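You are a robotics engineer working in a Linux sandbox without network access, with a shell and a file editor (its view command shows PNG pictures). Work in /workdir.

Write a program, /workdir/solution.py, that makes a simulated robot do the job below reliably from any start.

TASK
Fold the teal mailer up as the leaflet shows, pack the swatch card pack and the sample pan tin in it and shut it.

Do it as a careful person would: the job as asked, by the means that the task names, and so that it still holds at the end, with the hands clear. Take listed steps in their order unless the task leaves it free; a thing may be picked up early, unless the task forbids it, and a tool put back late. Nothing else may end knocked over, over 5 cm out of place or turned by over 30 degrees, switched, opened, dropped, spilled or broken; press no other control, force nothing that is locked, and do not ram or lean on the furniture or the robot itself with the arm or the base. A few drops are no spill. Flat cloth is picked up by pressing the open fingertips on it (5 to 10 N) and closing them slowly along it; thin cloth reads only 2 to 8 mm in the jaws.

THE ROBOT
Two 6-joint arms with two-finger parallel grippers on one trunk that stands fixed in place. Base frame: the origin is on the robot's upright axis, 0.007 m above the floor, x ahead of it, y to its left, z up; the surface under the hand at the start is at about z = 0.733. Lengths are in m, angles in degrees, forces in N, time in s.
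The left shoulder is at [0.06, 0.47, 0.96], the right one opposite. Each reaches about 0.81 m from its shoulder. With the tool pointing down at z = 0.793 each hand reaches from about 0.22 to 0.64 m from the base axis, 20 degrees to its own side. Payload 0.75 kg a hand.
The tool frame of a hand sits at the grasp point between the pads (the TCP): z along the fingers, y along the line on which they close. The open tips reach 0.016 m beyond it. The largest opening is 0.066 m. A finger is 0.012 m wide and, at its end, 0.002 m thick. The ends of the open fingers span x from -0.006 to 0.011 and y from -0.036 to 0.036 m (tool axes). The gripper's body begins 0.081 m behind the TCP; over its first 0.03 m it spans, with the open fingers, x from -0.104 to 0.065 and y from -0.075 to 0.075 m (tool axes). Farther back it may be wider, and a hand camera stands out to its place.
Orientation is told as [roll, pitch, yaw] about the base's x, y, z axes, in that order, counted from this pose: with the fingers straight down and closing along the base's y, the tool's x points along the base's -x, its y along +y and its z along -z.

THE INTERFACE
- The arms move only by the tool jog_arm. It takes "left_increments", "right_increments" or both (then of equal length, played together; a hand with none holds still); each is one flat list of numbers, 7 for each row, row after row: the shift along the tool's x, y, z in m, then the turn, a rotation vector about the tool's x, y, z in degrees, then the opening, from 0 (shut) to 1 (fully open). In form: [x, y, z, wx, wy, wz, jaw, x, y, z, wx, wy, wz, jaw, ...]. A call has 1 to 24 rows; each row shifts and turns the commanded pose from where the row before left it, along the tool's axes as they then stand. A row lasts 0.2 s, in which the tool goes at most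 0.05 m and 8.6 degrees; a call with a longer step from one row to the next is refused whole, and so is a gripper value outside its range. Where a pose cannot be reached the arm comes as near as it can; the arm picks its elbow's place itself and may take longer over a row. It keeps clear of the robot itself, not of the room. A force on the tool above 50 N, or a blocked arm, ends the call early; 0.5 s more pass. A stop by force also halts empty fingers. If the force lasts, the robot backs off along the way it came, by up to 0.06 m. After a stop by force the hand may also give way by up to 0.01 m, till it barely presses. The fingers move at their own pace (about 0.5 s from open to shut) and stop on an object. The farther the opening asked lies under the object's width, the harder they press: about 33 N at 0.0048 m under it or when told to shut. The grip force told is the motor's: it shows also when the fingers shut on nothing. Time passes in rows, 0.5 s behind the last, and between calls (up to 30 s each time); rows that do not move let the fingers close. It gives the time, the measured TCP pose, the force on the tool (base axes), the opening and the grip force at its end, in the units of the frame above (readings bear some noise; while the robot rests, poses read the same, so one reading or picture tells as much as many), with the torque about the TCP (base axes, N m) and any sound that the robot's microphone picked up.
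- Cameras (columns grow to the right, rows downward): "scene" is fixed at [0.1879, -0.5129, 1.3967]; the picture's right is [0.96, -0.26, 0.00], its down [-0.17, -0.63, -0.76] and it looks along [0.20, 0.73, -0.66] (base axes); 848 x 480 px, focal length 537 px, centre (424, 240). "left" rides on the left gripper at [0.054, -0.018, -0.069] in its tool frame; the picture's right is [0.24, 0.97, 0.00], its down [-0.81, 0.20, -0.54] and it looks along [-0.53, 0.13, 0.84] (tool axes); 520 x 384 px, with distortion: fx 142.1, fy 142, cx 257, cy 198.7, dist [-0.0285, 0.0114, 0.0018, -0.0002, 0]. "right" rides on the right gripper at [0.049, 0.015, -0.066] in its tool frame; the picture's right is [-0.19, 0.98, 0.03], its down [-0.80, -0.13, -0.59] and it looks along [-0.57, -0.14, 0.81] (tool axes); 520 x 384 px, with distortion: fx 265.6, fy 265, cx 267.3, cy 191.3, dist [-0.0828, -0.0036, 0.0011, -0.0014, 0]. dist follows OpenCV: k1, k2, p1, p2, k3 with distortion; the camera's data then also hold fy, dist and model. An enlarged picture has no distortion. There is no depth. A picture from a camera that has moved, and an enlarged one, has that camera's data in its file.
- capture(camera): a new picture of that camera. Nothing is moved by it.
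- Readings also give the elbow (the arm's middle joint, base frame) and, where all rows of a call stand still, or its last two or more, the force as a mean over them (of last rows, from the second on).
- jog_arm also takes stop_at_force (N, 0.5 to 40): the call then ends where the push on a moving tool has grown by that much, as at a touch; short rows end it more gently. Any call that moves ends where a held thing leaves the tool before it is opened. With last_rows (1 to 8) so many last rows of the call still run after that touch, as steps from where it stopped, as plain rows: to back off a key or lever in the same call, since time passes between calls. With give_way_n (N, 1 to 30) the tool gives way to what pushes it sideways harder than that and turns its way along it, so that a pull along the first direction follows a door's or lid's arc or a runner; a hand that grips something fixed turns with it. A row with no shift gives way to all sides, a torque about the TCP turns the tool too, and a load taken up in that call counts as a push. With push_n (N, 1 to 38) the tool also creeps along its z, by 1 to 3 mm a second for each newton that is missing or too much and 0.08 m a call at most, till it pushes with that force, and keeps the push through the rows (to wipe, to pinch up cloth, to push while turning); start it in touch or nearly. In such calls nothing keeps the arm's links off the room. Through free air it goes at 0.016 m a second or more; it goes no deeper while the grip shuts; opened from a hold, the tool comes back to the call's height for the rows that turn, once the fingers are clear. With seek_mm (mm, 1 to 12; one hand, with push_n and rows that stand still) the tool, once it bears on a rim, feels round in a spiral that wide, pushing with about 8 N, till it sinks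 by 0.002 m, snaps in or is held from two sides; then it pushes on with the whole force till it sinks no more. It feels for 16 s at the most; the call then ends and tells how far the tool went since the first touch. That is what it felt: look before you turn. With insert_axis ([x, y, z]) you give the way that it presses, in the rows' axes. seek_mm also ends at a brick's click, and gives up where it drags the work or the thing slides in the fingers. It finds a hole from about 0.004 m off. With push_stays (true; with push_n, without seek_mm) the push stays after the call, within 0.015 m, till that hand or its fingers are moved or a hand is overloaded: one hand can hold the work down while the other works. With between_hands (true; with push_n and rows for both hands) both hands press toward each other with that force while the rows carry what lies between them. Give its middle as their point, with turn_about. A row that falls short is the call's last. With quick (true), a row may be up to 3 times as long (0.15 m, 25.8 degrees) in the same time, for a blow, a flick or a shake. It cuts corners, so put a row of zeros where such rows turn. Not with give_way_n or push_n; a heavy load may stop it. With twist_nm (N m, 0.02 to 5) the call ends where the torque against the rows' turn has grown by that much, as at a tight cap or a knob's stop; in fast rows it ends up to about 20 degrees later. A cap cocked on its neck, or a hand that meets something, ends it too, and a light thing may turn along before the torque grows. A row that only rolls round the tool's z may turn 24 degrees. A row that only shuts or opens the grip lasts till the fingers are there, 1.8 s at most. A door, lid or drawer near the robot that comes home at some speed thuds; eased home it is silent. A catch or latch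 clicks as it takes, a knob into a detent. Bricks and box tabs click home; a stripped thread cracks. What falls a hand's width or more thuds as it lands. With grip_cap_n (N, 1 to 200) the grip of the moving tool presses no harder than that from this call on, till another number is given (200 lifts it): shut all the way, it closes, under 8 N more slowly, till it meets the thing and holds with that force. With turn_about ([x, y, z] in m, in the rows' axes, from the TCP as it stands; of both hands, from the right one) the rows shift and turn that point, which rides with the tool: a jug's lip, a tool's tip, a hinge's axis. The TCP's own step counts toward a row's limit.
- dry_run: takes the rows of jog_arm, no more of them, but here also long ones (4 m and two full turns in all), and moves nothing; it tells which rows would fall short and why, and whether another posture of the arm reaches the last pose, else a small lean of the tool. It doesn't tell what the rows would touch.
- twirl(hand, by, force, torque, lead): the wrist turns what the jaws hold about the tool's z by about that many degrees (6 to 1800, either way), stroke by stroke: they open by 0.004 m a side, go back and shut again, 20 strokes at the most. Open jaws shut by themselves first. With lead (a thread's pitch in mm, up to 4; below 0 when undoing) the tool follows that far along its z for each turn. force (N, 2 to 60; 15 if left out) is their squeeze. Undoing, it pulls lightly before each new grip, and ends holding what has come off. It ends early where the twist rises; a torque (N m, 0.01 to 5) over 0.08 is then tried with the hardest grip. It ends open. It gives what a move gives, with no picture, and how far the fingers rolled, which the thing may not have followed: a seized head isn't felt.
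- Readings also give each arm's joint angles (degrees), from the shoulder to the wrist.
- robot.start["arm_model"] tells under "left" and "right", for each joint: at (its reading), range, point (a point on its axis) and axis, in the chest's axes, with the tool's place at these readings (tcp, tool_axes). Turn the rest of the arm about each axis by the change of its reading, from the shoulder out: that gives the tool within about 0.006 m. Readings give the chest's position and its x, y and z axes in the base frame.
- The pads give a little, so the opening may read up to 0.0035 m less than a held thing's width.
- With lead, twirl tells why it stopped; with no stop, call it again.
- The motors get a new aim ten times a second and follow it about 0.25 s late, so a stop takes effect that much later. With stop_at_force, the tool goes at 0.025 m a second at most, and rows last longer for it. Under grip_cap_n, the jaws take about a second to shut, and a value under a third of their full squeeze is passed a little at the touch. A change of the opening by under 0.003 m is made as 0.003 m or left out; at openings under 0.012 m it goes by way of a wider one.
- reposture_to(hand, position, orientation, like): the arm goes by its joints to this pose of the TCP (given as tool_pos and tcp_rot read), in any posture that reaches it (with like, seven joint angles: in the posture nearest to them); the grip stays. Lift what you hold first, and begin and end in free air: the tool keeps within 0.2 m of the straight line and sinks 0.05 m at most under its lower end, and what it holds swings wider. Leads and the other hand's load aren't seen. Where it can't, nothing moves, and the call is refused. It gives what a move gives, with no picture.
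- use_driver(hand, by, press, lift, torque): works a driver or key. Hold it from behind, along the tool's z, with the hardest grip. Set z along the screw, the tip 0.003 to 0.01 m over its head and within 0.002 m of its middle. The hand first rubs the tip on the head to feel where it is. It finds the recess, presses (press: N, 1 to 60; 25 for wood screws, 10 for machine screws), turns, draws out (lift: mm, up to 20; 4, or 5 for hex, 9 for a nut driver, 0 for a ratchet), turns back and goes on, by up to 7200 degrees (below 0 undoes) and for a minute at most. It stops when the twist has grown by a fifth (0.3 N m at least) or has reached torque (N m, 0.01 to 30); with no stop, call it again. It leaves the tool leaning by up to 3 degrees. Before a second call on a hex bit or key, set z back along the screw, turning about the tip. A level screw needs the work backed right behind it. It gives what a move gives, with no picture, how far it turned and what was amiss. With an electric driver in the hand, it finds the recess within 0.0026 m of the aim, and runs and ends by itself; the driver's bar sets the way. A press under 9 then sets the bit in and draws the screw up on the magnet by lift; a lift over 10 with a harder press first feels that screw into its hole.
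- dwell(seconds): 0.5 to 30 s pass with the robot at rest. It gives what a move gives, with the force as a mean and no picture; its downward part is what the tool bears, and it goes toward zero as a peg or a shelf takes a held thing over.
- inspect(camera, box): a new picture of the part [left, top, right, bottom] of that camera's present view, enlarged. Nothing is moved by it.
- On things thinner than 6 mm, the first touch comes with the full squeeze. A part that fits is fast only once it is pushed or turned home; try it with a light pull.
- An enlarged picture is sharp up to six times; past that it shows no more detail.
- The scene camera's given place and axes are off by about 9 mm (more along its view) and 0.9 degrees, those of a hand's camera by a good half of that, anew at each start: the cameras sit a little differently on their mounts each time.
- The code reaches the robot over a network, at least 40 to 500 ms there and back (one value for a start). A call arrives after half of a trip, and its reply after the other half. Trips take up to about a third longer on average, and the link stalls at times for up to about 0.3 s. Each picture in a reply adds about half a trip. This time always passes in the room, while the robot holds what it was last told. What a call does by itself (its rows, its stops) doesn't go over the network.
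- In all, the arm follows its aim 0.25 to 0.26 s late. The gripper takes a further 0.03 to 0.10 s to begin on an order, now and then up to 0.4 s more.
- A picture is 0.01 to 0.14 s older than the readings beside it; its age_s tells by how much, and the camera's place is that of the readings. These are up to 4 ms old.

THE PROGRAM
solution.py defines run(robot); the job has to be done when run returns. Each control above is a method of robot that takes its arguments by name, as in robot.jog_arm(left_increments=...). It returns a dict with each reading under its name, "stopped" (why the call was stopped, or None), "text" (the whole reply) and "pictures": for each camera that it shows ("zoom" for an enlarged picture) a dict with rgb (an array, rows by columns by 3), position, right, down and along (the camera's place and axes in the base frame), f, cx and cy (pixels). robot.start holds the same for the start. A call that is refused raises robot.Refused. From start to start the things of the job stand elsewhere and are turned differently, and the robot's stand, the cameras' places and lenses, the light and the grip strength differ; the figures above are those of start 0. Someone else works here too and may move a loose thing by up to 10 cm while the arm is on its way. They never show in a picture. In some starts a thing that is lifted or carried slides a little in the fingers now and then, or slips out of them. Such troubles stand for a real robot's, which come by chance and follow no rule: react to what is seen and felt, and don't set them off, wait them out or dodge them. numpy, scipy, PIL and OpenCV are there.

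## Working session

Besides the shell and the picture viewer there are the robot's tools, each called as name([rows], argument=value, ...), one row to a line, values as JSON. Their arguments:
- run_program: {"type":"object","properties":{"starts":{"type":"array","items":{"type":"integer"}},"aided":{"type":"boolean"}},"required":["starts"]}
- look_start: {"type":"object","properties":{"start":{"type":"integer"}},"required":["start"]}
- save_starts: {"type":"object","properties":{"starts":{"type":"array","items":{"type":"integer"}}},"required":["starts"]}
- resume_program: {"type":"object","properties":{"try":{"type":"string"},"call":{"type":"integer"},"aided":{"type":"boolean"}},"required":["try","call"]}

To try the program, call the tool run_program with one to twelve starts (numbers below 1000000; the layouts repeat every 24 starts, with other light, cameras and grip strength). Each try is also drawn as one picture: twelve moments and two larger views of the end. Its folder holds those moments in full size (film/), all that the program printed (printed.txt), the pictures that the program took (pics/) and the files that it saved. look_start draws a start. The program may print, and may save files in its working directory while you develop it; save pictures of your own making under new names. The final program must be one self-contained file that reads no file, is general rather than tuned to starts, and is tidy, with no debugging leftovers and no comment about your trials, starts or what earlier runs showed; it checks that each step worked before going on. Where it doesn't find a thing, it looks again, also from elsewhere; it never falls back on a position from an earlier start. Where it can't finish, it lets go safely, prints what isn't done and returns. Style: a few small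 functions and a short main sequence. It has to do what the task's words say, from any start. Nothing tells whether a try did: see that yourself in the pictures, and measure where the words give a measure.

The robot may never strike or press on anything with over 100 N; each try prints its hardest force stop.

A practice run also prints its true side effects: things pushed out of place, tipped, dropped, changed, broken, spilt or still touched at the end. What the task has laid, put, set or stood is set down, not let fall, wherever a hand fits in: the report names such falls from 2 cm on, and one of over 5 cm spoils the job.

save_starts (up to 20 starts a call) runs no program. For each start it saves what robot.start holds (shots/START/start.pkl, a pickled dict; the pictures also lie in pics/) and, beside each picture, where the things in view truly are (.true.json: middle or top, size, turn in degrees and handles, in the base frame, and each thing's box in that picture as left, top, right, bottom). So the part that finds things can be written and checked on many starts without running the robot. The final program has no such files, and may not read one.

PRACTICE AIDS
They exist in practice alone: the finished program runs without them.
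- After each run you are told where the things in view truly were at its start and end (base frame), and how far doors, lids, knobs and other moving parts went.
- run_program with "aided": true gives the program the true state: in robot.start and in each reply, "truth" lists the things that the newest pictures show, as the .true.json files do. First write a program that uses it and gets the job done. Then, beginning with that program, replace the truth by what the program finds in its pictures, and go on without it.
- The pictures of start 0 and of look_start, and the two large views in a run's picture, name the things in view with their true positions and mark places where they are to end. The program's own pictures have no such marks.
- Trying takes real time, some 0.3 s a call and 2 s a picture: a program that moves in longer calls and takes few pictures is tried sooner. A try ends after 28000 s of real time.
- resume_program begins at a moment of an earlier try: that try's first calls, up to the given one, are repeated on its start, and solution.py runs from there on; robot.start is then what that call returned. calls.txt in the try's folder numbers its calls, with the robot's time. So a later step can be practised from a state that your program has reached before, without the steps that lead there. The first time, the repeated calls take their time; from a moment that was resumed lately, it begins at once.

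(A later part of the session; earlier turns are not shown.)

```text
truly, parts that move: teal mailer left lid wing turns from 90 (shut) to 0 (open) degrees: 0 at the start, 0 to 0 on the way, -0 at the end; teal mailer left back ear turns from 90 (shut) to 0 (open) degrees: 0 at the start, -15.9 to 134.1 on the way, 79.6 at the end; teal mailer lid turns from 90 (shut) to 0 (open) degrees: -0 at the start, -0.1 to 0.4 on the way, 0 at the end; teal mailer tuck flap turns from 90 (shut) to 0 (open) degrees: -0 at the start, -0 to -0 on the way, -0 at the end; teal mailer back wall turns from 90 (shut) to 0 (open) degrees: -0 at the start, -0 to 84 on the way, 78.8 at the end; teal mailer left outer wall turns from 90 (shut) to 0 (open) degrees: -0 at the start, -0.1 to 0.7 on the way, 0.3 at the end; teal mailer left wall top turns from 90 (shut) to 0 (open) degrees: -0 at the start, -0.1 to -0 on the way, -0.1 at the end; teal mailer left inner wall turns from 90 (shut) to 0 (open) degrees: -0 at the start, -0 to -0 on the way, -0 at the end

start 13: the program ran to its end; ended at 2631 s after 898 calls; force stops 0; side effects: none; picture: runs/065_start13/film.png
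truly, at the start (base frame, m): teal mailer middle [0.416, -0.055, 0.75], turned 125.0 degrees; swatch card pack middle [0.423, -0.324, 0.758], turned 131.0 degrees; teal mailer inside top [0.413, -0.057, 0.752], turned 125.0 degrees; sample pan tin middle [0.407, 0.246, 0.758], turned 146.0 degrees; teal mailer lid middle [0.286, -0.147, 0.75], turned to -0.0 degrees (shut 90.0, open 0.0); teal mailer back wall middle [0.35, -0.101, 0.75], turned to -0.0 degrees (shut 90.0, open 0.0); teal mailer left lid wing middle [0.339, -0.223, 0.75], turned to 0.0 degrees (shut 90.0, open 0.0); teal mailer left back ear middle [0.411, -0.184, 0.75], turned to 0.0 degrees (shut 90.0, open 0.0); teal mailer tuck flap middle [0.224, -0.19, 0.75], turned to -0.0 degrees (shut 90.0, open 0.0); teal mailer right lid wing middle [0.232, -0.071, 0.75], turned to 0.0 degrees (shut 90.0, open 0.0); teal mailer right back ear middle [0.292, -0.017, 0.75], turned to 0.0 degrees (shut 90.0, open 0.0); teal mailer right inner wall middle [0.314, 0.089, 0.75], turned to -0.0 degrees (shut 90.0, open 0.0); teal mailer right wall top middle [0.332, 0.063, 0.75], turned to -0.0 degrees (shut 90.0, open 0.0); teal mailer right outer wall middle [0.351, 0.037, 0.75], turned to -0.0 degrees (shut 90.0, open 0.0); teal mailer left outer wall middle [0.481, -0.147, 0.75], turned to -0.0 degrees (shut 90.0, open 0.0); teal mailer left wall top middle [0.5, -0.173, 0.75], turned to -0.0 degrees (shut 90.0, open 0.0)
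truly, at the end (base frame, m): teal mailer middle [0.535, 0.019, 0.75], turned -83.0 degrees; swatch card pack middle [0.521, 0.064, 0.761], turned 2.0 degrees; sample pan tin middle [0.527, -0.01, 0.761], turned 6.0 degrees; teal mailer right lid wing middle [0.544, -0.053, 0.826], turned to 88.9 degrees (shut 90.0, open 0.0); teal mailer right wall top middle [0.546, -0.061, 0.809], turned to 81.7 degrees (shut 90.0, open 0.0); teal mailer tuck flap middle [0.489, 0.013, 0.865], turned to 66.4 degrees (shut 90.0, open 0.0); teal mailer left wall top middle [0.525, 0.099, 0.809], turned to 80.1 degrees (shut 90.0, open 0.0); teal mailer left lid wing middle [0.525, 0.091, 0.826], turned to 88.6 degrees (shut 90.0, open 0.0); teal mailer lid middle [0.548, 0.021, 0.842], turned to 46.6 degrees (shut 90.0, open 0.0); teal mailer left outer wall middle [0.525, 0.102, 0.78], turned to 89.6 degrees (shut 90.0, open 0.0); teal mailer right outer wall middle [0.546, -0.064, 0.78], turned to 89.6 degrees (shut 90.0, open 0.0); teal mailer right inner wall middle [0.545, -0.057, 0.781], turned to 97.5 degrees (shut 90.0, open 0.0); teal mailer left inner wall middle [0.525, 0.095, 0.781], turned to 99.1 degrees (shut 90.0, open 0.0); teal mailer front wall middle [0.484, 0.012, 0.779], turned to 89.6 degrees (shut 90.0, open 0.0); mailer leaflet middle [0.793, -0.223, 0.882], turned -106.0 degrees
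truly, parts that move: teal mailer lid turns from 90 (shut) to 0 (open) degrees: -0 at the start, -3.1 to 76.9 on the way, 46.6 at the end; teal mailer back wall turns from 90 (shut) to 0 (open) degrees: -0 at the start, -0 to 91.3 on the way, 91.2 at the end; teal mailer left lid wing turns from 90 (shut) to 0 (open) degrees: 0 at the start, 0 to 149.6 on the way, 88.6 at the end; teal mailer left back ear turns from 90 (shut) to 0 (open) degrees: 0 at the start, -20.1 to 133.5 on the way, 89.4 at the end; teal mailer tuck flap turns from 90 (shut) to 0 (open) degrees: -0 at the start, -0 to 112.5 on the way, 66.4 at the end; teal mailer right lid wing turns from 90 (shut) to 0 (open) degrees: 0 at the start, -0.6 to 148.9 on the way, 88.9 at the end; teal mailer right back ear turns from 90 (shut) to 0 (open) degrees: 0 at the start, -21.7 to 140.5 on the way, 89.4 at the end; teal mailer right inner wall turns from 90 (shut) to 0 (open) degrees: -0 at the start, -0.1 to 110.6 on the way, 97.5 at the end

start 14: the program ran to its end; ended at 2080 s after 726 calls; force stops 0; side effects: post box front is still touched; picture: runs/065_start14/film.png
truly, at the start (base frame, m): teal mailer middle [0.343, 0.018, 0.745], turned -103.0 degrees; swatch card pack middle [0.311, -0.278, 0.752], turned 29.0 degrees; teal mailer inside top [0.347, 0.017, 0.747], turned -103.0 degrees; sample pan tin middle [0.331, 0.344, 0.753], turned -103.0 degrees; teal mailer right outer wall middle [0.317, -0.092, 0.745], turned to -0.0 degrees (shut 90.0, open 0.0); teal mailer right wall top middle [0.31, -0.123, 0.745], turned to -0.0 degrees (shut 90.0, open 0.0); teal mailer right inner wall middle [0.303, -0.154, 0.745], turned to -0.0 degrees (shut 90.0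, open 0.0); teal mailer right back ear middle [0.397, -0.099, 0.745], turned to 0.0 degrees (shut 90.0, open 0.0); teal mailer right front ear middle [0.243, -0.064, 0.745], turned to -0.0 degrees (shut 90.0, open 0.0); teal mailer back wall middle [0.421, 0.0, 0.745], turned to -0.0 degrees (shut 90.0, open 0.0); teal mailer right lid wing middle [0.477, -0.109, 0.745], turned to 0.0 degrees (shut 90.0, open 0.0); teal mailer front wall middle [0.265, 0.036, 0.745], turned to 0.0 degrees (shut 90.0, open 0.0); teal mailer lid middle [0.498, -0.018, 0.745], turned to -0.0 degrees (shut 90.0, open 0.0); teal mailer left front ear middle [0.289, 0.136, 0.745], turned to -0.0 degrees (shut 90.0, open 0.0); teal mailer left outer wall middle [0.368, 0.128, 0.745], turned to -0.0 degrees (shut 90.0, open 0.0); teal mailer left wall top middle [0.375, 0.159, 0.745], turned to -0.0 degrees (shut 90.0, open 0.0)
truly, at the end (base frame, m): teal mailer middle [0.412, 0.023, 0.745], turned -87.0 degrees; swatch card pack middle [0.299, -0.282, 0.752], turned 14.0 degrees; teal mailer inside top [0.416, 0.023, 0.747], turned -87.0 degrees; sample pan tin middle [0.331, 0.344, 0.753], turned -103.0 degrees; teal mailer front wall middle [0.36, 0.021, 0.774], turned to 87.7 degrees (shut 90.0, open 0.0); teal mailer left front ear middle [0.378, 0.104, 0.774], turned to 83.8 degrees (shut 90.0, open 0.0); teal mailer left back ear middle [0.443, 0.109, 0.776], turned to 80.3 degrees (shut 90.0, open 0.0); teal mailer left outer wall middle [0.407, 0.136, 0.745], turned to 0.0 degrees (shut 90.0, open 0.0); teal mailer back wall middle [0.469, 0.026, 0.774], turned to 79.0 degrees (shut 90.0, open 0.0); teal mailer right front ear middle [0.386, -0.059, 0.774], turned to 88.7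 degrees (shut 90.0, open 0.0); teal mailer left wall top middle [0.405, 0.168, 0.745], turned to 0.1 degrees (shut 90.0, open 0.0); teal mailer right lid wing middle [0.488, -0.066, 0.851], turned to 1.0 degrees (shut 90.0, open 0.0); teal mailer lid middle [0.484, 0.027, 0.851], turned to 0.0 degrees (shut 90.0, open 0.0); teal mailer right back ear middle [0.451, -0.057, 0.776], turned to 83.4 degrees (shut 90.0, open 0.0); teal mailer left lid wing middle [0.48, 0.12, 0.851], turned to -0.0 degrees (shut 90.0, open 0.0); teal mailer tuck flap middle [0.498, 0.027, 0.925], turned to -0.0 degrees (shut 90.0, open 0.0)
truly, parts that move: teal mailer right outer wall turns from 90 (shut) to 0 (open) degrees: -0 at the start, -0.1 to 13.5 on the way, 0 at the end; teal mailer right wall top turns from 90 (shut) to 0 (open) degrees: -0 at the start, -0 to 17.8 on the way, 5.9 at the end; teal mailer right inner wall turns from 90 (shut) to 0 (open) degrees: -0 at the start, -0 to 14.3 on the way, 2.6 at the end; teal mailer right back ear turns from 90 (shut) to 0 (open) degrees: 0 at the start, -15.4 to 140.1 on the way, 83.4 at the end; teal mailer right front ear turns from 90 (shut) to 0 (open) degrees: -0 at the start, -15.3 to 148.6 on the way, 88.7 at the end; teal mailer back wall turns from 90 (shut) to 0 (open) degrees: -0 at the start, -0.4 to 83.7 on the way, 79 at the end; teal mailer right lid wing turns from 90 (shut) to 0 (open) degrees: 0 at the start, 0 to 1.4 on the way, 1 at the end; teal mailer front wall turns from 90 (shut) to 0 (open) degrees: 0 at the start, 0 to 141.8 on the way, 87.7 at the end

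start 15: the program ran to its end; ended at 2486 s after 828 calls; force stops 0; side effects: none; picture: runs/065_start15/film.png
truly, at the start (base frame, m): teal mailer middle [0.45, 0.2, 0.738], turned 157.0 degrees; swatch card pack middle [0.374, -0.191, 0.745], turned 132.0 degrees; teal mailer inside top [0.448, 0.196, 0.739], turned 157.0 degrees; sample pan tin middle [0.543, 0.359, 0.745], turned 69.0 degrees; teal mailer tuck flap middle [0.359, -0.017, 0.738], turned to -0.0 degrees (shut 90.0, open 0.0); teal mailer lid middle [0.388, 0.053, 0.738], turned to -0.0 degrees (shut 90.0, open 0.0); teal mailer right lid wing middle [0.302, 0.089, 0.738], turned to 0.0 degrees (shut 90.0, open 0.0); teal mailer left lid wing middle [0.473, 0.016, 0.738], turned to 0.0 degrees (shut 90.0, open 0.0); teal mailer right front ear middle [0.386, 0.312, 0.738], turned to -0.0 degrees (shut 90.0, open 0.0); teal mailer back wall middle [0.418, 0.125, 0.738], turned to -0.0 degrees (shut 90.0, open 0.0); teal mailer right outer wall middle [0.346, 0.243, 0.738], turned to -0.0 degrees (shut 90.0, open 0.0); teal mailer right wall top middle [0.316, 0.256, 0.738], turned to -0.0 degrees (shut 90.0, open 0.0); teal mailer right inner wall middle [0.287, 0.268, 0.738], turned to -0.0 degrees (shut 90.0, open 0.0); teal mailer front wall middle [0.481, 0.273, 0.738], turned to 0.0 degrees (shut 90.0, open 0.0); teal mailer right back ear middle [0.325, 0.167, 0.738], turned to 0.0 degrees (shut 90.0, open 0.0); teal mailer left back ear middle [0.513, 0.087, 0.738], turned to 0.0 degrees (shut 90.0, open 0.0)
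truly, at the end (base frame, m): teal mailer middle [0.508, 0.054, 0.738], turned -82.0 degrees; swatch card pack middle [0.492, 0.1, 0.748], turned 3.0 degrees; sample pan tin middle [0.498, 0.028, 0.748], turned 6.0 degrees; teal mailer right lid wing middle [0.516, -0.018, 0.814], turned to 88.4 degrees (shut 90.0, open 0.0); teal mailer right wall top middle [0.519, -0.025, 0.796], turned to 85.0 degrees (shut 90.0, open 0.0); teal mailer left wall top middle [0.497, 0.133, 0.796], turned to 93.9 degrees (shut 90.0, open 0.0); teal mailer left lid wing middle [0.496, 0.126, 0.814], turned to 88.9 degrees (shut 90.0, open 0.0); teal mailer tuck flap middle [0.461, 0.047, 0.851], turned to 66.6 degrees (shut 90.0, open 0.0); teal mailer left outer wall middle [0.496, 0.137, 0.767], turned to 89.5 degrees (shut 90.0, open 0.0); teal mailer lid middle [0.52, 0.056, 0.829], turned to 47.0 degrees (shut 90.0, open 0.0); teal mailer right outer wall middle [0.519, -0.029, 0.767], turned to 89.5 degrees (shut 90.0, open 0.0); teal mailer right inner wall middle [0.518, -0.022, 0.768], turned to 94.2 degrees (shut 90.0, open 0.0); teal mailer right front ear middle [0.49, -0.029, 0.766], turned to 89.4 degrees (shut 90.0, open 0.0); teal mailer front wall middle [0.456, 0.047, 0.767], turned to 89.6 degrees (shut 90.0, open 0.0); mailer leaflet middle [0.794, 0.079, 0.869], turned -89.0 degrees
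truly, parts that move: teal mailer tuck flap turns from 90 (shut) to 0 (open) degrees: -0 at the start, -0 to 112.5 on the way, 66.6 at the end; teal mailer lid turns from 90 (shut) to 0 (open) degrees: -0 at the start, -2.7 to 77.5 on the way, 47 at the end; teal mailer right lid wing turns from 90 (shut) to 0 (open) degrees: 0 at the start, 0 to 149.9 on the way, 88.4 at the end; teal mailer left lid wing turns from 90 (shut) to 0 (open) degrees: 0 at the start, 0 to 149.6 on the way, 88.9 at the end; teal mailer right front ear turns from 90 (shut) to 0 (open) degrees: -0 at the start, -22.3 to 146.8 on the way, 89.4 at the end; teal mailer back wall turns from 90 (shut) to 0 (open) degrees: -0 at the start, -0 to 91.3 on the way, 91.3 at the end; teal mailer right outer wall turns from 90 (shut) to 0 (open) degrees: -0 at the start, -0.6 to 90.5 on the way, 89.5 at the end; teal mailer right wall top turns from 90 (shut) to 0 (open) degrees: -0 at the start, -0 to 87.5 on the way, 85 at the end

start 16: the program ran to its end; ended at 2795 s after 1126 calls; force stops 0; side effects: post box front is still touched; picture: runs/065_start16/film.png
truly, at the start (base frame, m): teal mailer middle [0.315, 0.061, 0.736], turned -80.0 degrees; swatch card pack middle [0.42, -0.205, 0.742], turned 81.0 degrees; teal mailer inside top [0.319, 0.062, 0.737], turned -80.0 degrees; sample pan tin middle [0.36, 0.409, 0.744], turned 168.0 degrees; teal mailer right wall top middle [0.339, -0.081, 0.736], turned to -0.0 degrees (shut 90.0, open 0.0); teal mailer right outer wall middle [0.334, -0.05, 0.736], turned to -0.0 degrees (shut 90.0, open 0.0); teal mailer right inner wall middle [0.345, -0.112, 0.736], turned to -0.0 degrees (shut 90.0, open 0.0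); teal mailer right back ear middle [0.41, -0.026, 0.736], turned to 0.0 degrees (shut 90.0, open 0.0); teal mailer right front ear middle [0.254, -0.053, 0.736], turned to -0.0 degrees (shut 90.0, open 0.0); teal mailer right lid wing middle [0.488, -0.003, 0.736], turned to 0.0 degrees (shut 90.0, open 0.0); teal mailer back wall middle [0.394, 0.075, 0.736], turned to -0.0 degrees (shut 90.0, open 0.0); teal mailer front wall middle [0.236, 0.048, 0.736], turned to 0.0 degrees (shut 90.0, open 0.0); teal mailer left inner wall middle [0.285, 0.235, 0.736], turned to -0.0 degrees (shut 90.0, open 0.0); teal mailer left wall top middle [0.29, 0.204, 0.736], turned to -0.0 degrees (shut 90.0, open 0.0); teal mailer left back ear middle [0.375, 0.176, 0.736], turned to 0.0 degrees (shut 90.0, open 0.0); teal mailer left outer wall middle [0.296, 0.172, 0.736], turned to -0.0 degrees (shut 90.0, open 0.0)
truly, at the end (base frame, m): teal mailer middle [0.404, 0.032, 0.736], turned -88.0 degrees; swatch card pack middle [0.477, -0.206, 0.742], turned -89.0 degrees; teal mailer inside top [0.408, 0.033, 0.738], turned -88.0 degrees; sample pan tin middle [0.36, 0.409, 0.744], turned 168.0 degrees; teal mailer front wall middle [0.352, 0.03, 0.764], turned to 88.9 degrees (shut 90.0, open 0.0); teal mailer right front ear middle [0.378, -0.049, 0.764], turned to 89.4 degrees (shut 90.0, open 0.0); teal mailer right wall top middle [0.407, -0.048, 0.795], turned to 80.4 degrees (shut 90.0, open 0.0); teal mailer right inner wall middle [0.407, -0.044, 0.767], turned to 98.7 degrees (shut 90.0, open 0.0); teal mailer right outer wall middle [0.407, -0.051, 0.765], turned to 89.6 degrees (shut 90.0, open 0.0); teal mailer back wall middle [0.456, 0.035, 0.766], turned to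 89.0 degrees (shut 90.0, open 0.0); teal mailer left front ear middle [0.371, 0.114, 0.764], turned to 81.7 degrees (shut 90.0, open 0.0); teal mailer lid middle [0.456, 0.035, 0.845], turned to -0.2 degrees (shut 90.0, open 0.0); teal mailer left lid wing middle [0.452, 0.128, 0.845], turned to 0.0 degrees (shut 90.0, open 0.0); teal mailer right lid wing middle [0.46, -0.058, 0.845], turned to 0.5 degrees (shut 90.0, open 0.0); teal mailer left back ear middle [0.43, 0.117, 0.764], turned to 79.9 degrees (shut 90.0, open 0.0); teal mailer tuck flap middle [0.457, 0.035, 0.92], turned to -0.0 degrees (shut 90.0, open 0.0)
truly, parts that move: teal mailer right wall top turns from 90 (shut) to 0 (open) degrees: -0 at the start, -0 to 89.2 on the way, 80.4 at the end; teal mailer right outer wall turns from 90 (shut) to 0 (open) degrees: -0 at the start, -0.6 to 90.5 on the way, 89.6 at the end; teal mailer right inner wall turns from 90 (shut) to 0 (open) degrees: -0 at the start, -0 to 111 on the way, 98.7 at the end; teal mailer right back ear turns from 90 (shut) to 0 (open) degrees: 0 at the start, -21.3 to 140.4 on the way, 89.4 at the end; teal mailer right front ear turns from 90 (shut) to 0 (open) degrees: -0 at the start, -21.8 to 148.7 on the way, 89.4 at the end; teal mailer right lid wing turns from 90 (shut) to 0 (open) degrees: 0 at the start, 0 to 0.9 on the way, 0.5 at the end; teal mailer back wall turns from 90 (shut) to 0 (open) degrees: -0 at the start, -0 to 89 on the way, 89 at the end; teal mailer front wall turns from 90 (shut) to 0 (open) degrees: 0 at the start, 0 to 144.3 on the way, 88.9 at the end

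start 17: the program ran to its end; ended at 2022 s after 719 calls; force stops 0; side effects: post box front is still touched; picture: runs/065_start17/film.png
truly, at the start (base frame, m): teal mailer middle [0.454, -0.091, 0.738], turned -4.0 degrees; swatch card pack middle [0.304, -0.348, 0.745], turned 139.0 degrees; teal mailer inside top [0.454, -0.087, 0.74], turned -4.0 degrees; sample pan tin middle [0.338, 0.183, 0.745], turned -141.0 degrees; teal mailer left front ear middle [0.346, -0.162, 0.738], turned to -0.0 degrees (shut 90.0, open 0.0); teal mailer front wall middle [0.448, -0.171, 0.738], turned to 0.0 degrees (shut 90.0, open 0.0); teal mailer left lid wing middle [0.372, 0.075, 0.738], turned to 0.0 degrees (shut 90.0, open 0.0); teal mailer left back ear middle [0.357, -0.005, 0.738], turned to 0.0 degrees (shut 90.0, open 0.0); teal mailer left outer wall middle [0.341, -0.083, 0.738], turned to -0.0 degrees (shut 90.0, open 0.0); teal mailer left wall top middle [0.309, -0.08, 0.738], turned to -0.0 degrees (shut 90.0, open 0.0); teal mailer left inner wall middle [0.278, -0.078, 0.738], turned to -0.0 degrees (shut 90.0, open 0.0); teal mailer lid middle [0.465, 0.068, 0.738], turned to -0.0 degrees (shut 90.0, open 0.0); teal mailer right front ear middle [0.55, -0.177, 0.738], turned to -0.0 degrees (shut 90.0, open 0.0); teal mailer back wall middle [0.459, -0.01, 0.738], turned to -0.0 degrees (shut 90.0, open 0.0); teal mailer tuck flap middle [0.47, 0.143, 0.738], turned to -0.0 degrees (shut 90.0, open 0.0); teal mailer right outer wall middle [0.566, -0.099, 0.738], turned to -0.0 degrees (shut 90.0, open 0.0)
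truly, at the end (base frame, m): teal mailer middle [0.396, -0.019, 0.738], turned -89.0 degrees; swatch card pack middle [0.304, -0.348, 0.745], turned 139.0 degrees; teal mailer inside top [0.4, -0.019, 0.74], turned -89.0 degrees; sample pan tin middle [0.471, 0.316, 0.745], turned -90.0 degrees; teal mailer front wall middle [0.344, -0.02, 0.767], turned to 88.7 degrees (shut 90.0, open 0.0); teal mailer left front ear middle [0.365, 0.062, 0.766], turned to 84.1 degrees (shut 90.0, open 0.0); teal mailer left back ear middle [0.428, 0.065, 0.768], turned to 80.5 degrees (shut 90.0, open 0.0); teal mailer left outer wall middle [0.394, 0.093, 0.738], turned to 0.1 degrees (shut 90.0, open 0.0); teal mailer back wall middle [0.451, -0.018, 0.767], turned to 82.7 degrees (shut 90.0, open 0.0); teal mailer right front ear middle [0.368, -0.1, 0.766], turned to 88.3 degrees (shut 90.0, open 0.0); teal mailer left wall top middle [0.394, 0.126, 0.738], turned to -0.1 degrees (shut 90.0, open 0.0); teal mailer lid middle [0.461, -0.018, 0.845], turned to 0.0 degrees (shut 90.0, open 0.0); teal mailer right lid wing middle [0.462, -0.111, 0.846], turned to 1.0 degrees (shut 90.0, open 0.0); teal mailer left lid wing middle [0.46, 0.075, 0.846], turned to 0.0 degrees (shut 90.0, open 0.0); teal mailer right back ear middle [0.43, -0.101, 0.768], turned to 83.5 degrees (shut 90.0, open 0.0); teal mailer tuck flap middle [0.471, -0.018, 0.92], turned to -0.0 degrees (shut 90.0, open 0.0)
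truly, parts that move: teal mailer left front ear turns from 90 (shut) to 0 (open) degrees: -0 at the start, -22.1 to 141.2 on the way, 84.1 at the end; teal mailer front wall turns from 90 (shut) to 0 (open) degrees: 0 at the start, 0 to 144.9 on the way, 88.7 at the end; teal mailer left lid wing turns from 90 (shut) to 0 (open) degrees: 0 at the start, 0 to 0.1 on the way, 0 at the end; teal mailer left back ear turns from 90 (shut) to 0 (open) degrees: 0 at the start, -21.6 to 135.5 on the way, 80.5 at the end; teal mailer left outer wall turns from 90 (shut) to 0 (open) degrees: -0 at the start, -0.1 to 0.9 on the way, 0.1 at the end; teal mailer left wall top turns from 90 (shut) to 0 (open) degrees: -0 at the start, -0.1 to -0 on the way, -0.1 at the end; teal mailer left inner wall turns from 90 (shut) to 0 (open) degrees: -0 at the start, -0 to -0 on the way, -0 at the end; teal mailer lid turns from 90 (shut) to 0 (open) degrees: -0 at the start, -0 to 0.1 on the way, 0 at the end

start 18: the program ran to its end; ended at 2308 s after 796 calls; force stops 1, the hardest at 54 N; side effects: none; picture: runs/065_start18/film.png
truly, at the start (base frame, m): teal mailer middle [0.337, 0.093, 0.75], turned -94.0 degrees; swatch card pack middle [0.36, -0.195, 0.757], turned 121.0 degrees; teal mailer inside top [0.341, 0.092, 0.751], turned -94.0 degrees; sample pan tin middle [0.474, 0.309, 0.758], turned -30.0 degrees; teal mailer right wall top middle [0.327, -0.052, 0.75], turned to -0.0 degrees (shut 90.0, open 0.0); teal mailer right outer wall middle [0.33, -0.02, 0.75], turned to -0.0 degrees (shut 90.0, open 0.0); teal mailer right inner wall middle [0.325, -0.083, 0.75], turned to -0.0 degrees (shut 90.0, open 0.0); teal mailer right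 front ear middle [0.251, -0.004, 0.75], turned to -0.0 degrees (shut 90.0, open 0.0); teal mailer right back ear middle [0.409, -0.015, 0.75], turned to -0.0 degrees (shut 90.0, open 0.0); teal mailer front wall middle [0.257, 0.098, 0.75], turned to 0.0 degrees (shut 90.0, open 0.0); teal mailer left wall top middle [0.347, 0.237, 0.75], turned to -0.0 degrees (shut 90.0, open 0.0); teal mailer left back ear middle [0.423, 0.189, 0.75], turned to 0.0 degrees (shut 90.0, open 0.0); teal mailer left outer wall middle [0.345, 0.205, 0.75], turned to 0.0 degrees (shut 90.0, open 0.0); teal mailer left inner wall middle [0.349, 0.269, 0.75], turned to -0.0 degrees (shut 90.0, open 0.0); teal mailer back wall middle [0.418, 0.087, 0.75], turned to -0.0 degrees (shut 90.0, open 0.0); teal mailer left lid wing middle [0.503, 0.175, 0.75], turned to 0.0 degrees (shut 90.0, open 0.0)
truly, at the end (base frame, m): teal mailer middle [0.393, -0.012, 0.75], turned -91.0 degrees; teal mailer right wall top middle [0.392, -0.092, 0.808], turned to 92.9 degrees (shut 90.0, open 0.0); teal mailer left wall top middle [0.395, 0.068, 0.809], turned to 80.8 degrees (shut 90.0, open 0.0); teal mailer left outer wall middle [0.395, 0.071, 0.779], turned to 89.6 degrees (shut 90.0, open 0.0); teal mailer left inner wall middle [0.395, 0.064, 0.781], turned to 98.4 degrees (shut 90.0, open 0.0); teal mailer left lid wing middle [0.396, 0.06, 0.785], turned to 89.6 degrees (shut 90.0, open 0.0); teal mailer right lid wing middle [0.393, -0.085, 0.785], turned to 89.0 degrees (shut 90.0, open 0.0); teal mailer right outer wall middle [0.392, -0.096, 0.779], turned to 89.5 degrees (shut 90.0, open 0.0); teal mailer right inner wall middle [0.392, -0.089, 0.779], turned to 86.4 degrees (shut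 90.0, open 0.0); teal mailer lid middle [0.394, -0.012, 0.806], turned to 91.5 degrees (shut 90.0, open 0.0); teal mailer back wall middle [0.444, -0.013, 0.779], turned to 91.2 degrees (shut 90.0, open 0.0); teal mailer tuck flap middle [0.345, -0.011, 0.778], turned to 88.1 degrees (shut 90.0, open 0.0); teal mailer front wall middle [0.342, -0.011, 0.779], turned to 89.3 degrees (shut 90.0, open 0.0); mailer leaflet middle [0.704, 0.052, 0.881], turned -84.0 degrees
truly, parts that move: teal mailer right wall top turns from 90 (shut) to 0 (open) degrees: -0 at the start, -0 to 93.2 on the way, 92.9 at the end; teal mailer right outer wall turns from 90 (shut) to 0 (open) degrees: -0 at the start, -0.1 to 90.5 on the way, 89.5 at the end; teal mailer right inner wall turns from 90 (shut) to 0 (open) degrees: -0 at the start, -0 to 110.2 on the way, 86.4 at the end; teal mailer right front ear turns from 90 (shut) to 0 (open) degrees: -0 at the start, -23 to 148.3 on the way, 89.4 at the end; teal mailer right back ear turns from 90 (shut) to 0 (open) degrees: -0 at the start, -23.3 to 141.7 on the way, 89.4 at the end; teal mailer front wall turns from 90 (shut) to 0 (open) degrees: 0 at the start, 0 to 144.7 on the way, 89.3 at the end; teal mailer left wall top turns from 90 (shut) to 0 (open) degrees: -0 at the start, -2.8 to 97.2 on the way, 80.8 at the end; teal mailer left back ear turns from 90 (shut) to 0 (open) degrees: 0 at the start, -22.1 to 138.3 on the way, 89.4 at the end

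start 20: the program ran to its end; ended at 1376 s after 489 calls; force stops 0; side effects: post box front is still touched; picture: runs/065_start20/film.png
truly, at the start (base frame, m): teal mailer middle [0.377, 0.059, 0.745], turned -113.0 degrees; swatch card pack middle [0.409, -0.2, 0.752], turned -25.0 degrees; teal mailer inside top [0.381, 0.058, 0.746], turned -113.0 degrees; sample pan tin middle [0.305, 0.296, 0.752], turned -145.0 degrees; teal mailer left front ear middle [0.344, 0.184, 0.745], turned to -0.0 degrees (shut 90.0, open 0.0); teal mailer left outer wall middle [0.421, 0.163, 0.745], turned to -0.0 degrees (shut 90.0, open 0.0); teal mailer left wall top middle [0.434, 0.193, 0.745], turned to -0.0 degrees (shut 90.0, open 0.0); teal mailer left inner wall middle [0.446, 0.221, 0.745], turned to -0.0 degrees (shut 90.0, open 0.0); teal mailer front wall middle [0.303, 0.091, 0.745], turned to 0.0 degrees (shut 90.0, open 0.0); teal mailer right inner wall middle [0.308, -0.103, 0.745], turned to -0.0 degrees (shut 90.0, open 0.0); teal mailer right wall top middle [0.32, -0.074, 0.745], turned to -0.0 degrees (shut 90.0, open 0.0); teal mailer left back ear middle [0.49, 0.122, 0.745], turned to 0.0 degrees (shut 90.0, open 0.0); teal mailer right outer wall middle [0.333, -0.044, 0.745], turned to -0.0 degrees (shut 90.0, open 0.0); teal mailer right back ear middle [0.41, -0.066, 0.745], turned to 0.0 degrees (shut 90.0, open 0.0); teal mailer right front ear middle [0.264, -0.004, 0.745], turned to -0.0 degrees (shut 90.0, open 0.0); teal mailer back wall middle [0.451, 0.028, 0.745], turned to -0.0 degrees (shut 90.0, open 0.0)
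truly, at the end (base frame, m): teal mailer middle [0.404, 0.016, 0.745], turned -85.0 degrees; swatch card pack middle [0.47, -0.225, 0.752], turned 89.0 degrees; teal mailer inside top [0.408, 0.016, 0.746], turned -85.0 degrees; sample pan tin middle [0.292, 0.352, 0.752], turned 150.0 degrees; teal mailer front wall middle [0.351, 0.011, 0.773], turned to 86.9 degrees (shut 90.0, open 0.0); teal mailer right lid wing middle [0.503, -0.069, 0.845], turned to 1.2 degrees (shut 90.0, open 0.0); teal mailer left front ear middle [0.366, 0.095, 0.773], turned to 83.4 degrees (shut 90.0, open 0.0); teal mailer right back ear middle [0.452, -0.063, 0.779], turned to 83.1 degrees (shut 90.0, open 0.0); teal mailer left outer wall middle [0.394, 0.128, 0.745], turned to 0.2 degrees (shut 90.0, open 0.0); teal mailer left back ear middle [0.437, 0.102, 0.779], turned to 82.1 degrees (shut 90.0, open 0.0); teal mailer right front ear middle [0.38, -0.067, 0.773], turned to 88.8 degrees (shut 90.0, open 0.0); teal mailer back wall middle [0.466, 0.021, 0.772], turned to 68.2 degrees (shut 90.0, open 0.0); teal mailer left wall top middle [0.391, 0.16, 0.745], turned to 0.2 degrees (shut 90.0, open 0.0); teal mailer lid middle [0.495, 0.024, 0.845], turned to -0.2 degrees (shut 90.0, open 0.0); teal mailer right wall top middle [0.416, -0.129, 0.745], turned to 0.5 degrees (shut 90.0, open 0.0); teal mailer right outer wall middle [0.413, -0.097, 0.745], turned to -0.0 degrees (shut 90.0, open 0.0)
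truly, parts that move: teal mailer left front ear turns from 90 (shut) to 0 (open) degrees: -0 at the start, -17.1 to 140 on the way, 83.4 at the end; teal mailer left outer wall turns from 90 (shut) to 0 (open) degrees: -0 at the start, -0.1 to 0.8 on the way, 0.2 at the end; teal mailer left wall top turns from 90 (shut) to 0 (open) degrees: -0 at the start, -0 to 0.2 on the way, 0.2 at the end; teal mailer left inner wall turns from 90 (shut) to 0 (open) degrees: -0 at the start, -0 to 0.2 on the way, 0.1 at the end; teal mailer front wall turns from 90 (shut) to 0 (open) degrees: 0 at the start, 0 to 142.5 on the way, 86.9 at the end; teal mailer right inner wall turns from 90 (shut) to 0 (open) degrees: -0 at the start, -0 to -0 on the way, -0 at the end; teal mailer right wall top turns from 90 (shut) to 0 (open) degrees: -0 at the start, -0 to 0.6 on the way, 0.5 at the end; teal mailer left back ear turns from 90 (shut) to 0 (open) degrees: 0 at the start, -15.3 to 137.8 on the way, 82.1 at the end
```

```bash
cd /workdir; for n in 12 14 20; do echo "== $n"; awk '/CK fold_sides/{c=1} c' runs/065_start$n/steps.txt | cut -c1-130 | head -15; done; for n in 16 17; do echo "== $n"; grep -E 'free_hands|TROUBLE|!!' runs/065_start$n/steps.txt | cut -c1-140; done
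```

```text
== 12
CK fold_sides 351 t989
353 hold_front L q91
363 hold_front R q90 front=88
373 fold_ear R q91 back=66 Rbe=84
383 fold_ear R q91 Rfe=90
393 stand_back_wall R q91 back=84
408 lift_edge R q90
421 lift_edge R q89 Rinn=1(+7)
435 lift_edge R q92 Rinn=1(+7)
448 lift_edge R q90 Rout=4(-4) Rinn=1(+7)
463 lift_edge R q90 Rinn=1(+7)
463 free_hands the step 'lift edge' didn't work @work:1497 raise_side:1028
472 work R q92
474 hold_front L q93
483 hold_front R q92 back=81
== 14
CK fold_sides 321 t873
323 hold_front L q90
332 hold_front R q90 front=88
342 fold_ear R q89 back=66 Rbe=84
352 fold_ear R q88 Rfe=89
362 stand_back_wall R q91 back=84
376 lift_edge R q90
392 lift_edge R q91 Rtop=3(-3)
406 lift_edge R q91
419 lift_edge R q92 d [1 2 0]
436 lift_edge R q91
436 free_hands the step 'lift edge' didn't work @work:1497 raise_side:1028
446 work R q93 front=85 Lfe=84(+4)
448 hold_front L q92
459 hold_front R q92 front=88
== 20
CK fold_sides 364 t938
366 hold_front L q92
375 hold_front R q89 front=88
385 fold_ear R q88 back=65 Rbe=83
395 fold_ear R q89 Rfe=89
 !! 398 right hand out of reach, : row 11 (row 11: joint 2 at its end ; short by 0.003 m and 2.0 degrees)
398 free_hands a pose was out of reach @work:1497 stand_back_wall:1013
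410 work R q91 front=85 tuck=-0(+5)
412 hold_front L q89
425 hold_front R q91
 !! 429 right hand out of reach, : row 1 (row 1: joint 2 at its end ; short by 0.015 m and 3.0 degrees)
429 free_hands a pose was out of reach @work:1497 stand_back_wall:1014
441 work R q92 tuck=-0(+6) Rout=0(+4) Lfe=84(+6) Linn=0(+4)
443 hold_front L q86
454 hold_front R q91
== 16
 !! 723 heard: click
822 free_hands the step 'lift edge' didn't work @work:1497 raise_side:1028
925 free_hands the step 'lift edge' didn't work @work:1497 raise_side:1028
1027 free_hands the step 'lift edge' didn't work @work:1497 raise_side:1028
TROUBLE Trouble the step 'lift edge' didn't work stages:1616 fold_sides:1515 work:1497 insist:908 <genexpr>:908 raise_side:1028 insist:909
== 17
436 free_hands the step 'lift edge' didn't work @work:1497 raise_side:1028
534 free_hands the step 'lift edge' didn't work @work:1497 raise_side:1028
628 free_hands the step 'lift edge' didn't work @work:1497 raise_side:1028
TROUBLE Trouble the step 'lift edge' didn't work stages:1616 fold_sides:1514 work:1497 insist:908 <genexpr>:908 raise_side:1028 insist:909
```

```bash
cd /workdir && cat > lx <<'E'
#!/bin/bash
# lx RUN START from to
grep -v '^#' /workdir/runs/$1_start$2/log.txt | awk -v a=$3 -v b=$4 '$1>=a && $1<=b' | cut -c1-${5:-130}
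E
chmod +x lx; ./lx 065 12 394 420 | grep -v ' 17) '; ./lx 065 14 363 391 | grep -v ' 17) ' | tail -17; for n in 2 9 13 15 16 18; do echo $n $(awk '/CK fold_sides/{c=1} c&&/lift_edge/{printf "%s ", $3}' runs/065_start$n/steps.txt) '| ears:' $(awk '/CK fold_sides/{c=1} !c&&/lift_edge/{printf "%s ", $3}' runs/065_start$n/steps.txt); done
```

```text
394 [lift_edge] R(175 -27 60) e(-2 -2 1) F(-1 1 3) w66 box(0 1 0 y0 t0) 
398 R(175 -27 10) e(1 1 0) F(-1 2 4) w66 box(0 1 0 y0 t0) 
399 R(175 -27 8) e(0 1 2) F(2 1 8) w66 box(0 1 0 y0 t0) 
400 R(175 -27 6) e(0 1 4) F(5 -1 19) w66 box(0 1 0 y0 t0) 
401 R(175 -27 8) e(1 1 2) F(-2 5 -1) w66 box(0 1 0 y0 t0) 
402 R(159 -30 8) e(12 6 1) F(18 -10 14) w66 box(-1 1 0 y0 t0) 
403 R(159 -30 13) e(12 6 -3) F(11 0 -4) w66 box(-1 1 0 y0 t0) front=89
404 R(146 -29 44) e(5 3 -3) F(4 -1 -4) w66 box(-2 2 0 y0 t0) Rinn=13 Rout=12 Rtop=14
406 R(173 -27 50) e(1 0 -2) F(-5 6 -4) w66 box(-1 2 0 y0 t0) Rinn=1 Rout=0 Rtop=2
407 R(132 24 218) e(1 1 0) F(2 -8 -1) w66 box(-1 2 0 y0 t0) 
409 R(175 -27 60) e(0 0 -1) F(0 1 3) w66 box(-1 0 0 y0 t0) 
411 R(175 -27 10) e(0 0 1) F(-1 1 4) w66 box(-1 0 0 y0 t0) 
412 R(175 -27 8) e(0 0 2) F(1 1 8) w66 box(-1 0 0 y0 t0) 
413 R(175 -27 6) e(0 0 4) F(3 -2 13) w66 box(-1 0 0 y0 t0) 
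414 R(175 -27 8) e(0 0 2) F(-1 5 1) w66 box(-1 0 0 y0 t0) 
415 R(159 -30 8) e(12 5 1) F(18 -9 12) w66 box(-2 0 0 y0 t0) 
416 R(159 -30 13) e(12 5 -3) F(10 2 -6) w66 box(-2 0 0 y0 t0) 
417 R(146 -29 44) e(3 1 0) F(3 -1 -6) w66 box(-2 0 0 y0 t0) Rinn=11 Rout=15 Rtop=14
419 R(173 -27 50) e(-1 0 -1) F(-5 7 -5) w66 box(-2 0 0 y0 t0) Rinn=1 Rout=2 Rtop=2
420 R(132 24 218) e(2 0 -3) F(2 -7 -2) w66 box(-2 0 0 y0 t0) 
368 R(175 -27 6) e(0 0 3) F(2 1 12) w66 box(0 -1 0 y0 t0) 
369 R(175 -27 7) e(1 0 2) F(-1 3 4) w66 box(0 -1 0 y0 t0) 
370 R(160 -30 8) e(10 5 1) F(18 -7 12) w66 box(0 -1 0 y0 t0) 
371 R(160 -30 12) e(9 5 -2) F(7 2 -4) w66 box(-1 0 0 y0 t0) 
372 R(147 -29 44) e(4 2 0) F(4 -1 -4) w66 box(-1 0 0 y0 t0) Rinn=12 Rout=12 Rtop=14
374 R(173 -27 50) e(1 2 0) F(-7 5 -2) w66 box(-1 0 0 y0 t0) Rinn=2 Rout=0 Rtop=2
375 R(128 9 213) e(2 2 -2) F(4 -8 -1) w66 box(-1 0 0 y0 t0) 
377 R(175 -27 60) e(-2 0 0) F(6 -5 2) w66 box(0 -1 0 y0 t0) 
382 R(175 -27 10) e(1 0 0) F(-2 1 3) w66 box(0 -1 0 y0 t0) 
383 R(175 -27 8) e(1 0 1) F(2 0 9) w66 box(0 -1 0 y0 t0) 
384 R(175 -27 6) e(1 0 3) F(3 1 12) w66 box(0 -1 0 y0 t0) 
385 R(175 -27 7) e(0 -1 2) F(-4 4 -3) w66 box(0 -1 0 y0 t0) 
386 R(160 -30 8) e(10 4 1) F(19 -7 14) w66 box(0 -1 0 y0 t0) 
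387 R(160 -30 12) e(9 3 -3) F(11 0 -5) w66 box(0 -1 0 y0 t0) 
388 R(147 -29 44) e(3 1 -1) F(4 0 -5) w66 box(0 -1 0 y0 t0) Rinn=12 Rout=12 Rtop=15
390 R(173 -27 50) e(0 1 0) F(-7 6 -2) w66 box(0 0 0 y0 t0) Rinn=2 Rout=0 Rtop=3
391 R(128 9 213) e(2 -1 -2) F(4 -8 -1) w66 box(0 0 0 y0 t0) 
2 R R L | ears: L L
9 R L | ears: L L
13 R L | ears: L L
15 R L | ears: L L
16 R L L L L L L L L L L L L L L L L L L L L | ears: L L
18 R L L L | ears: L L
```

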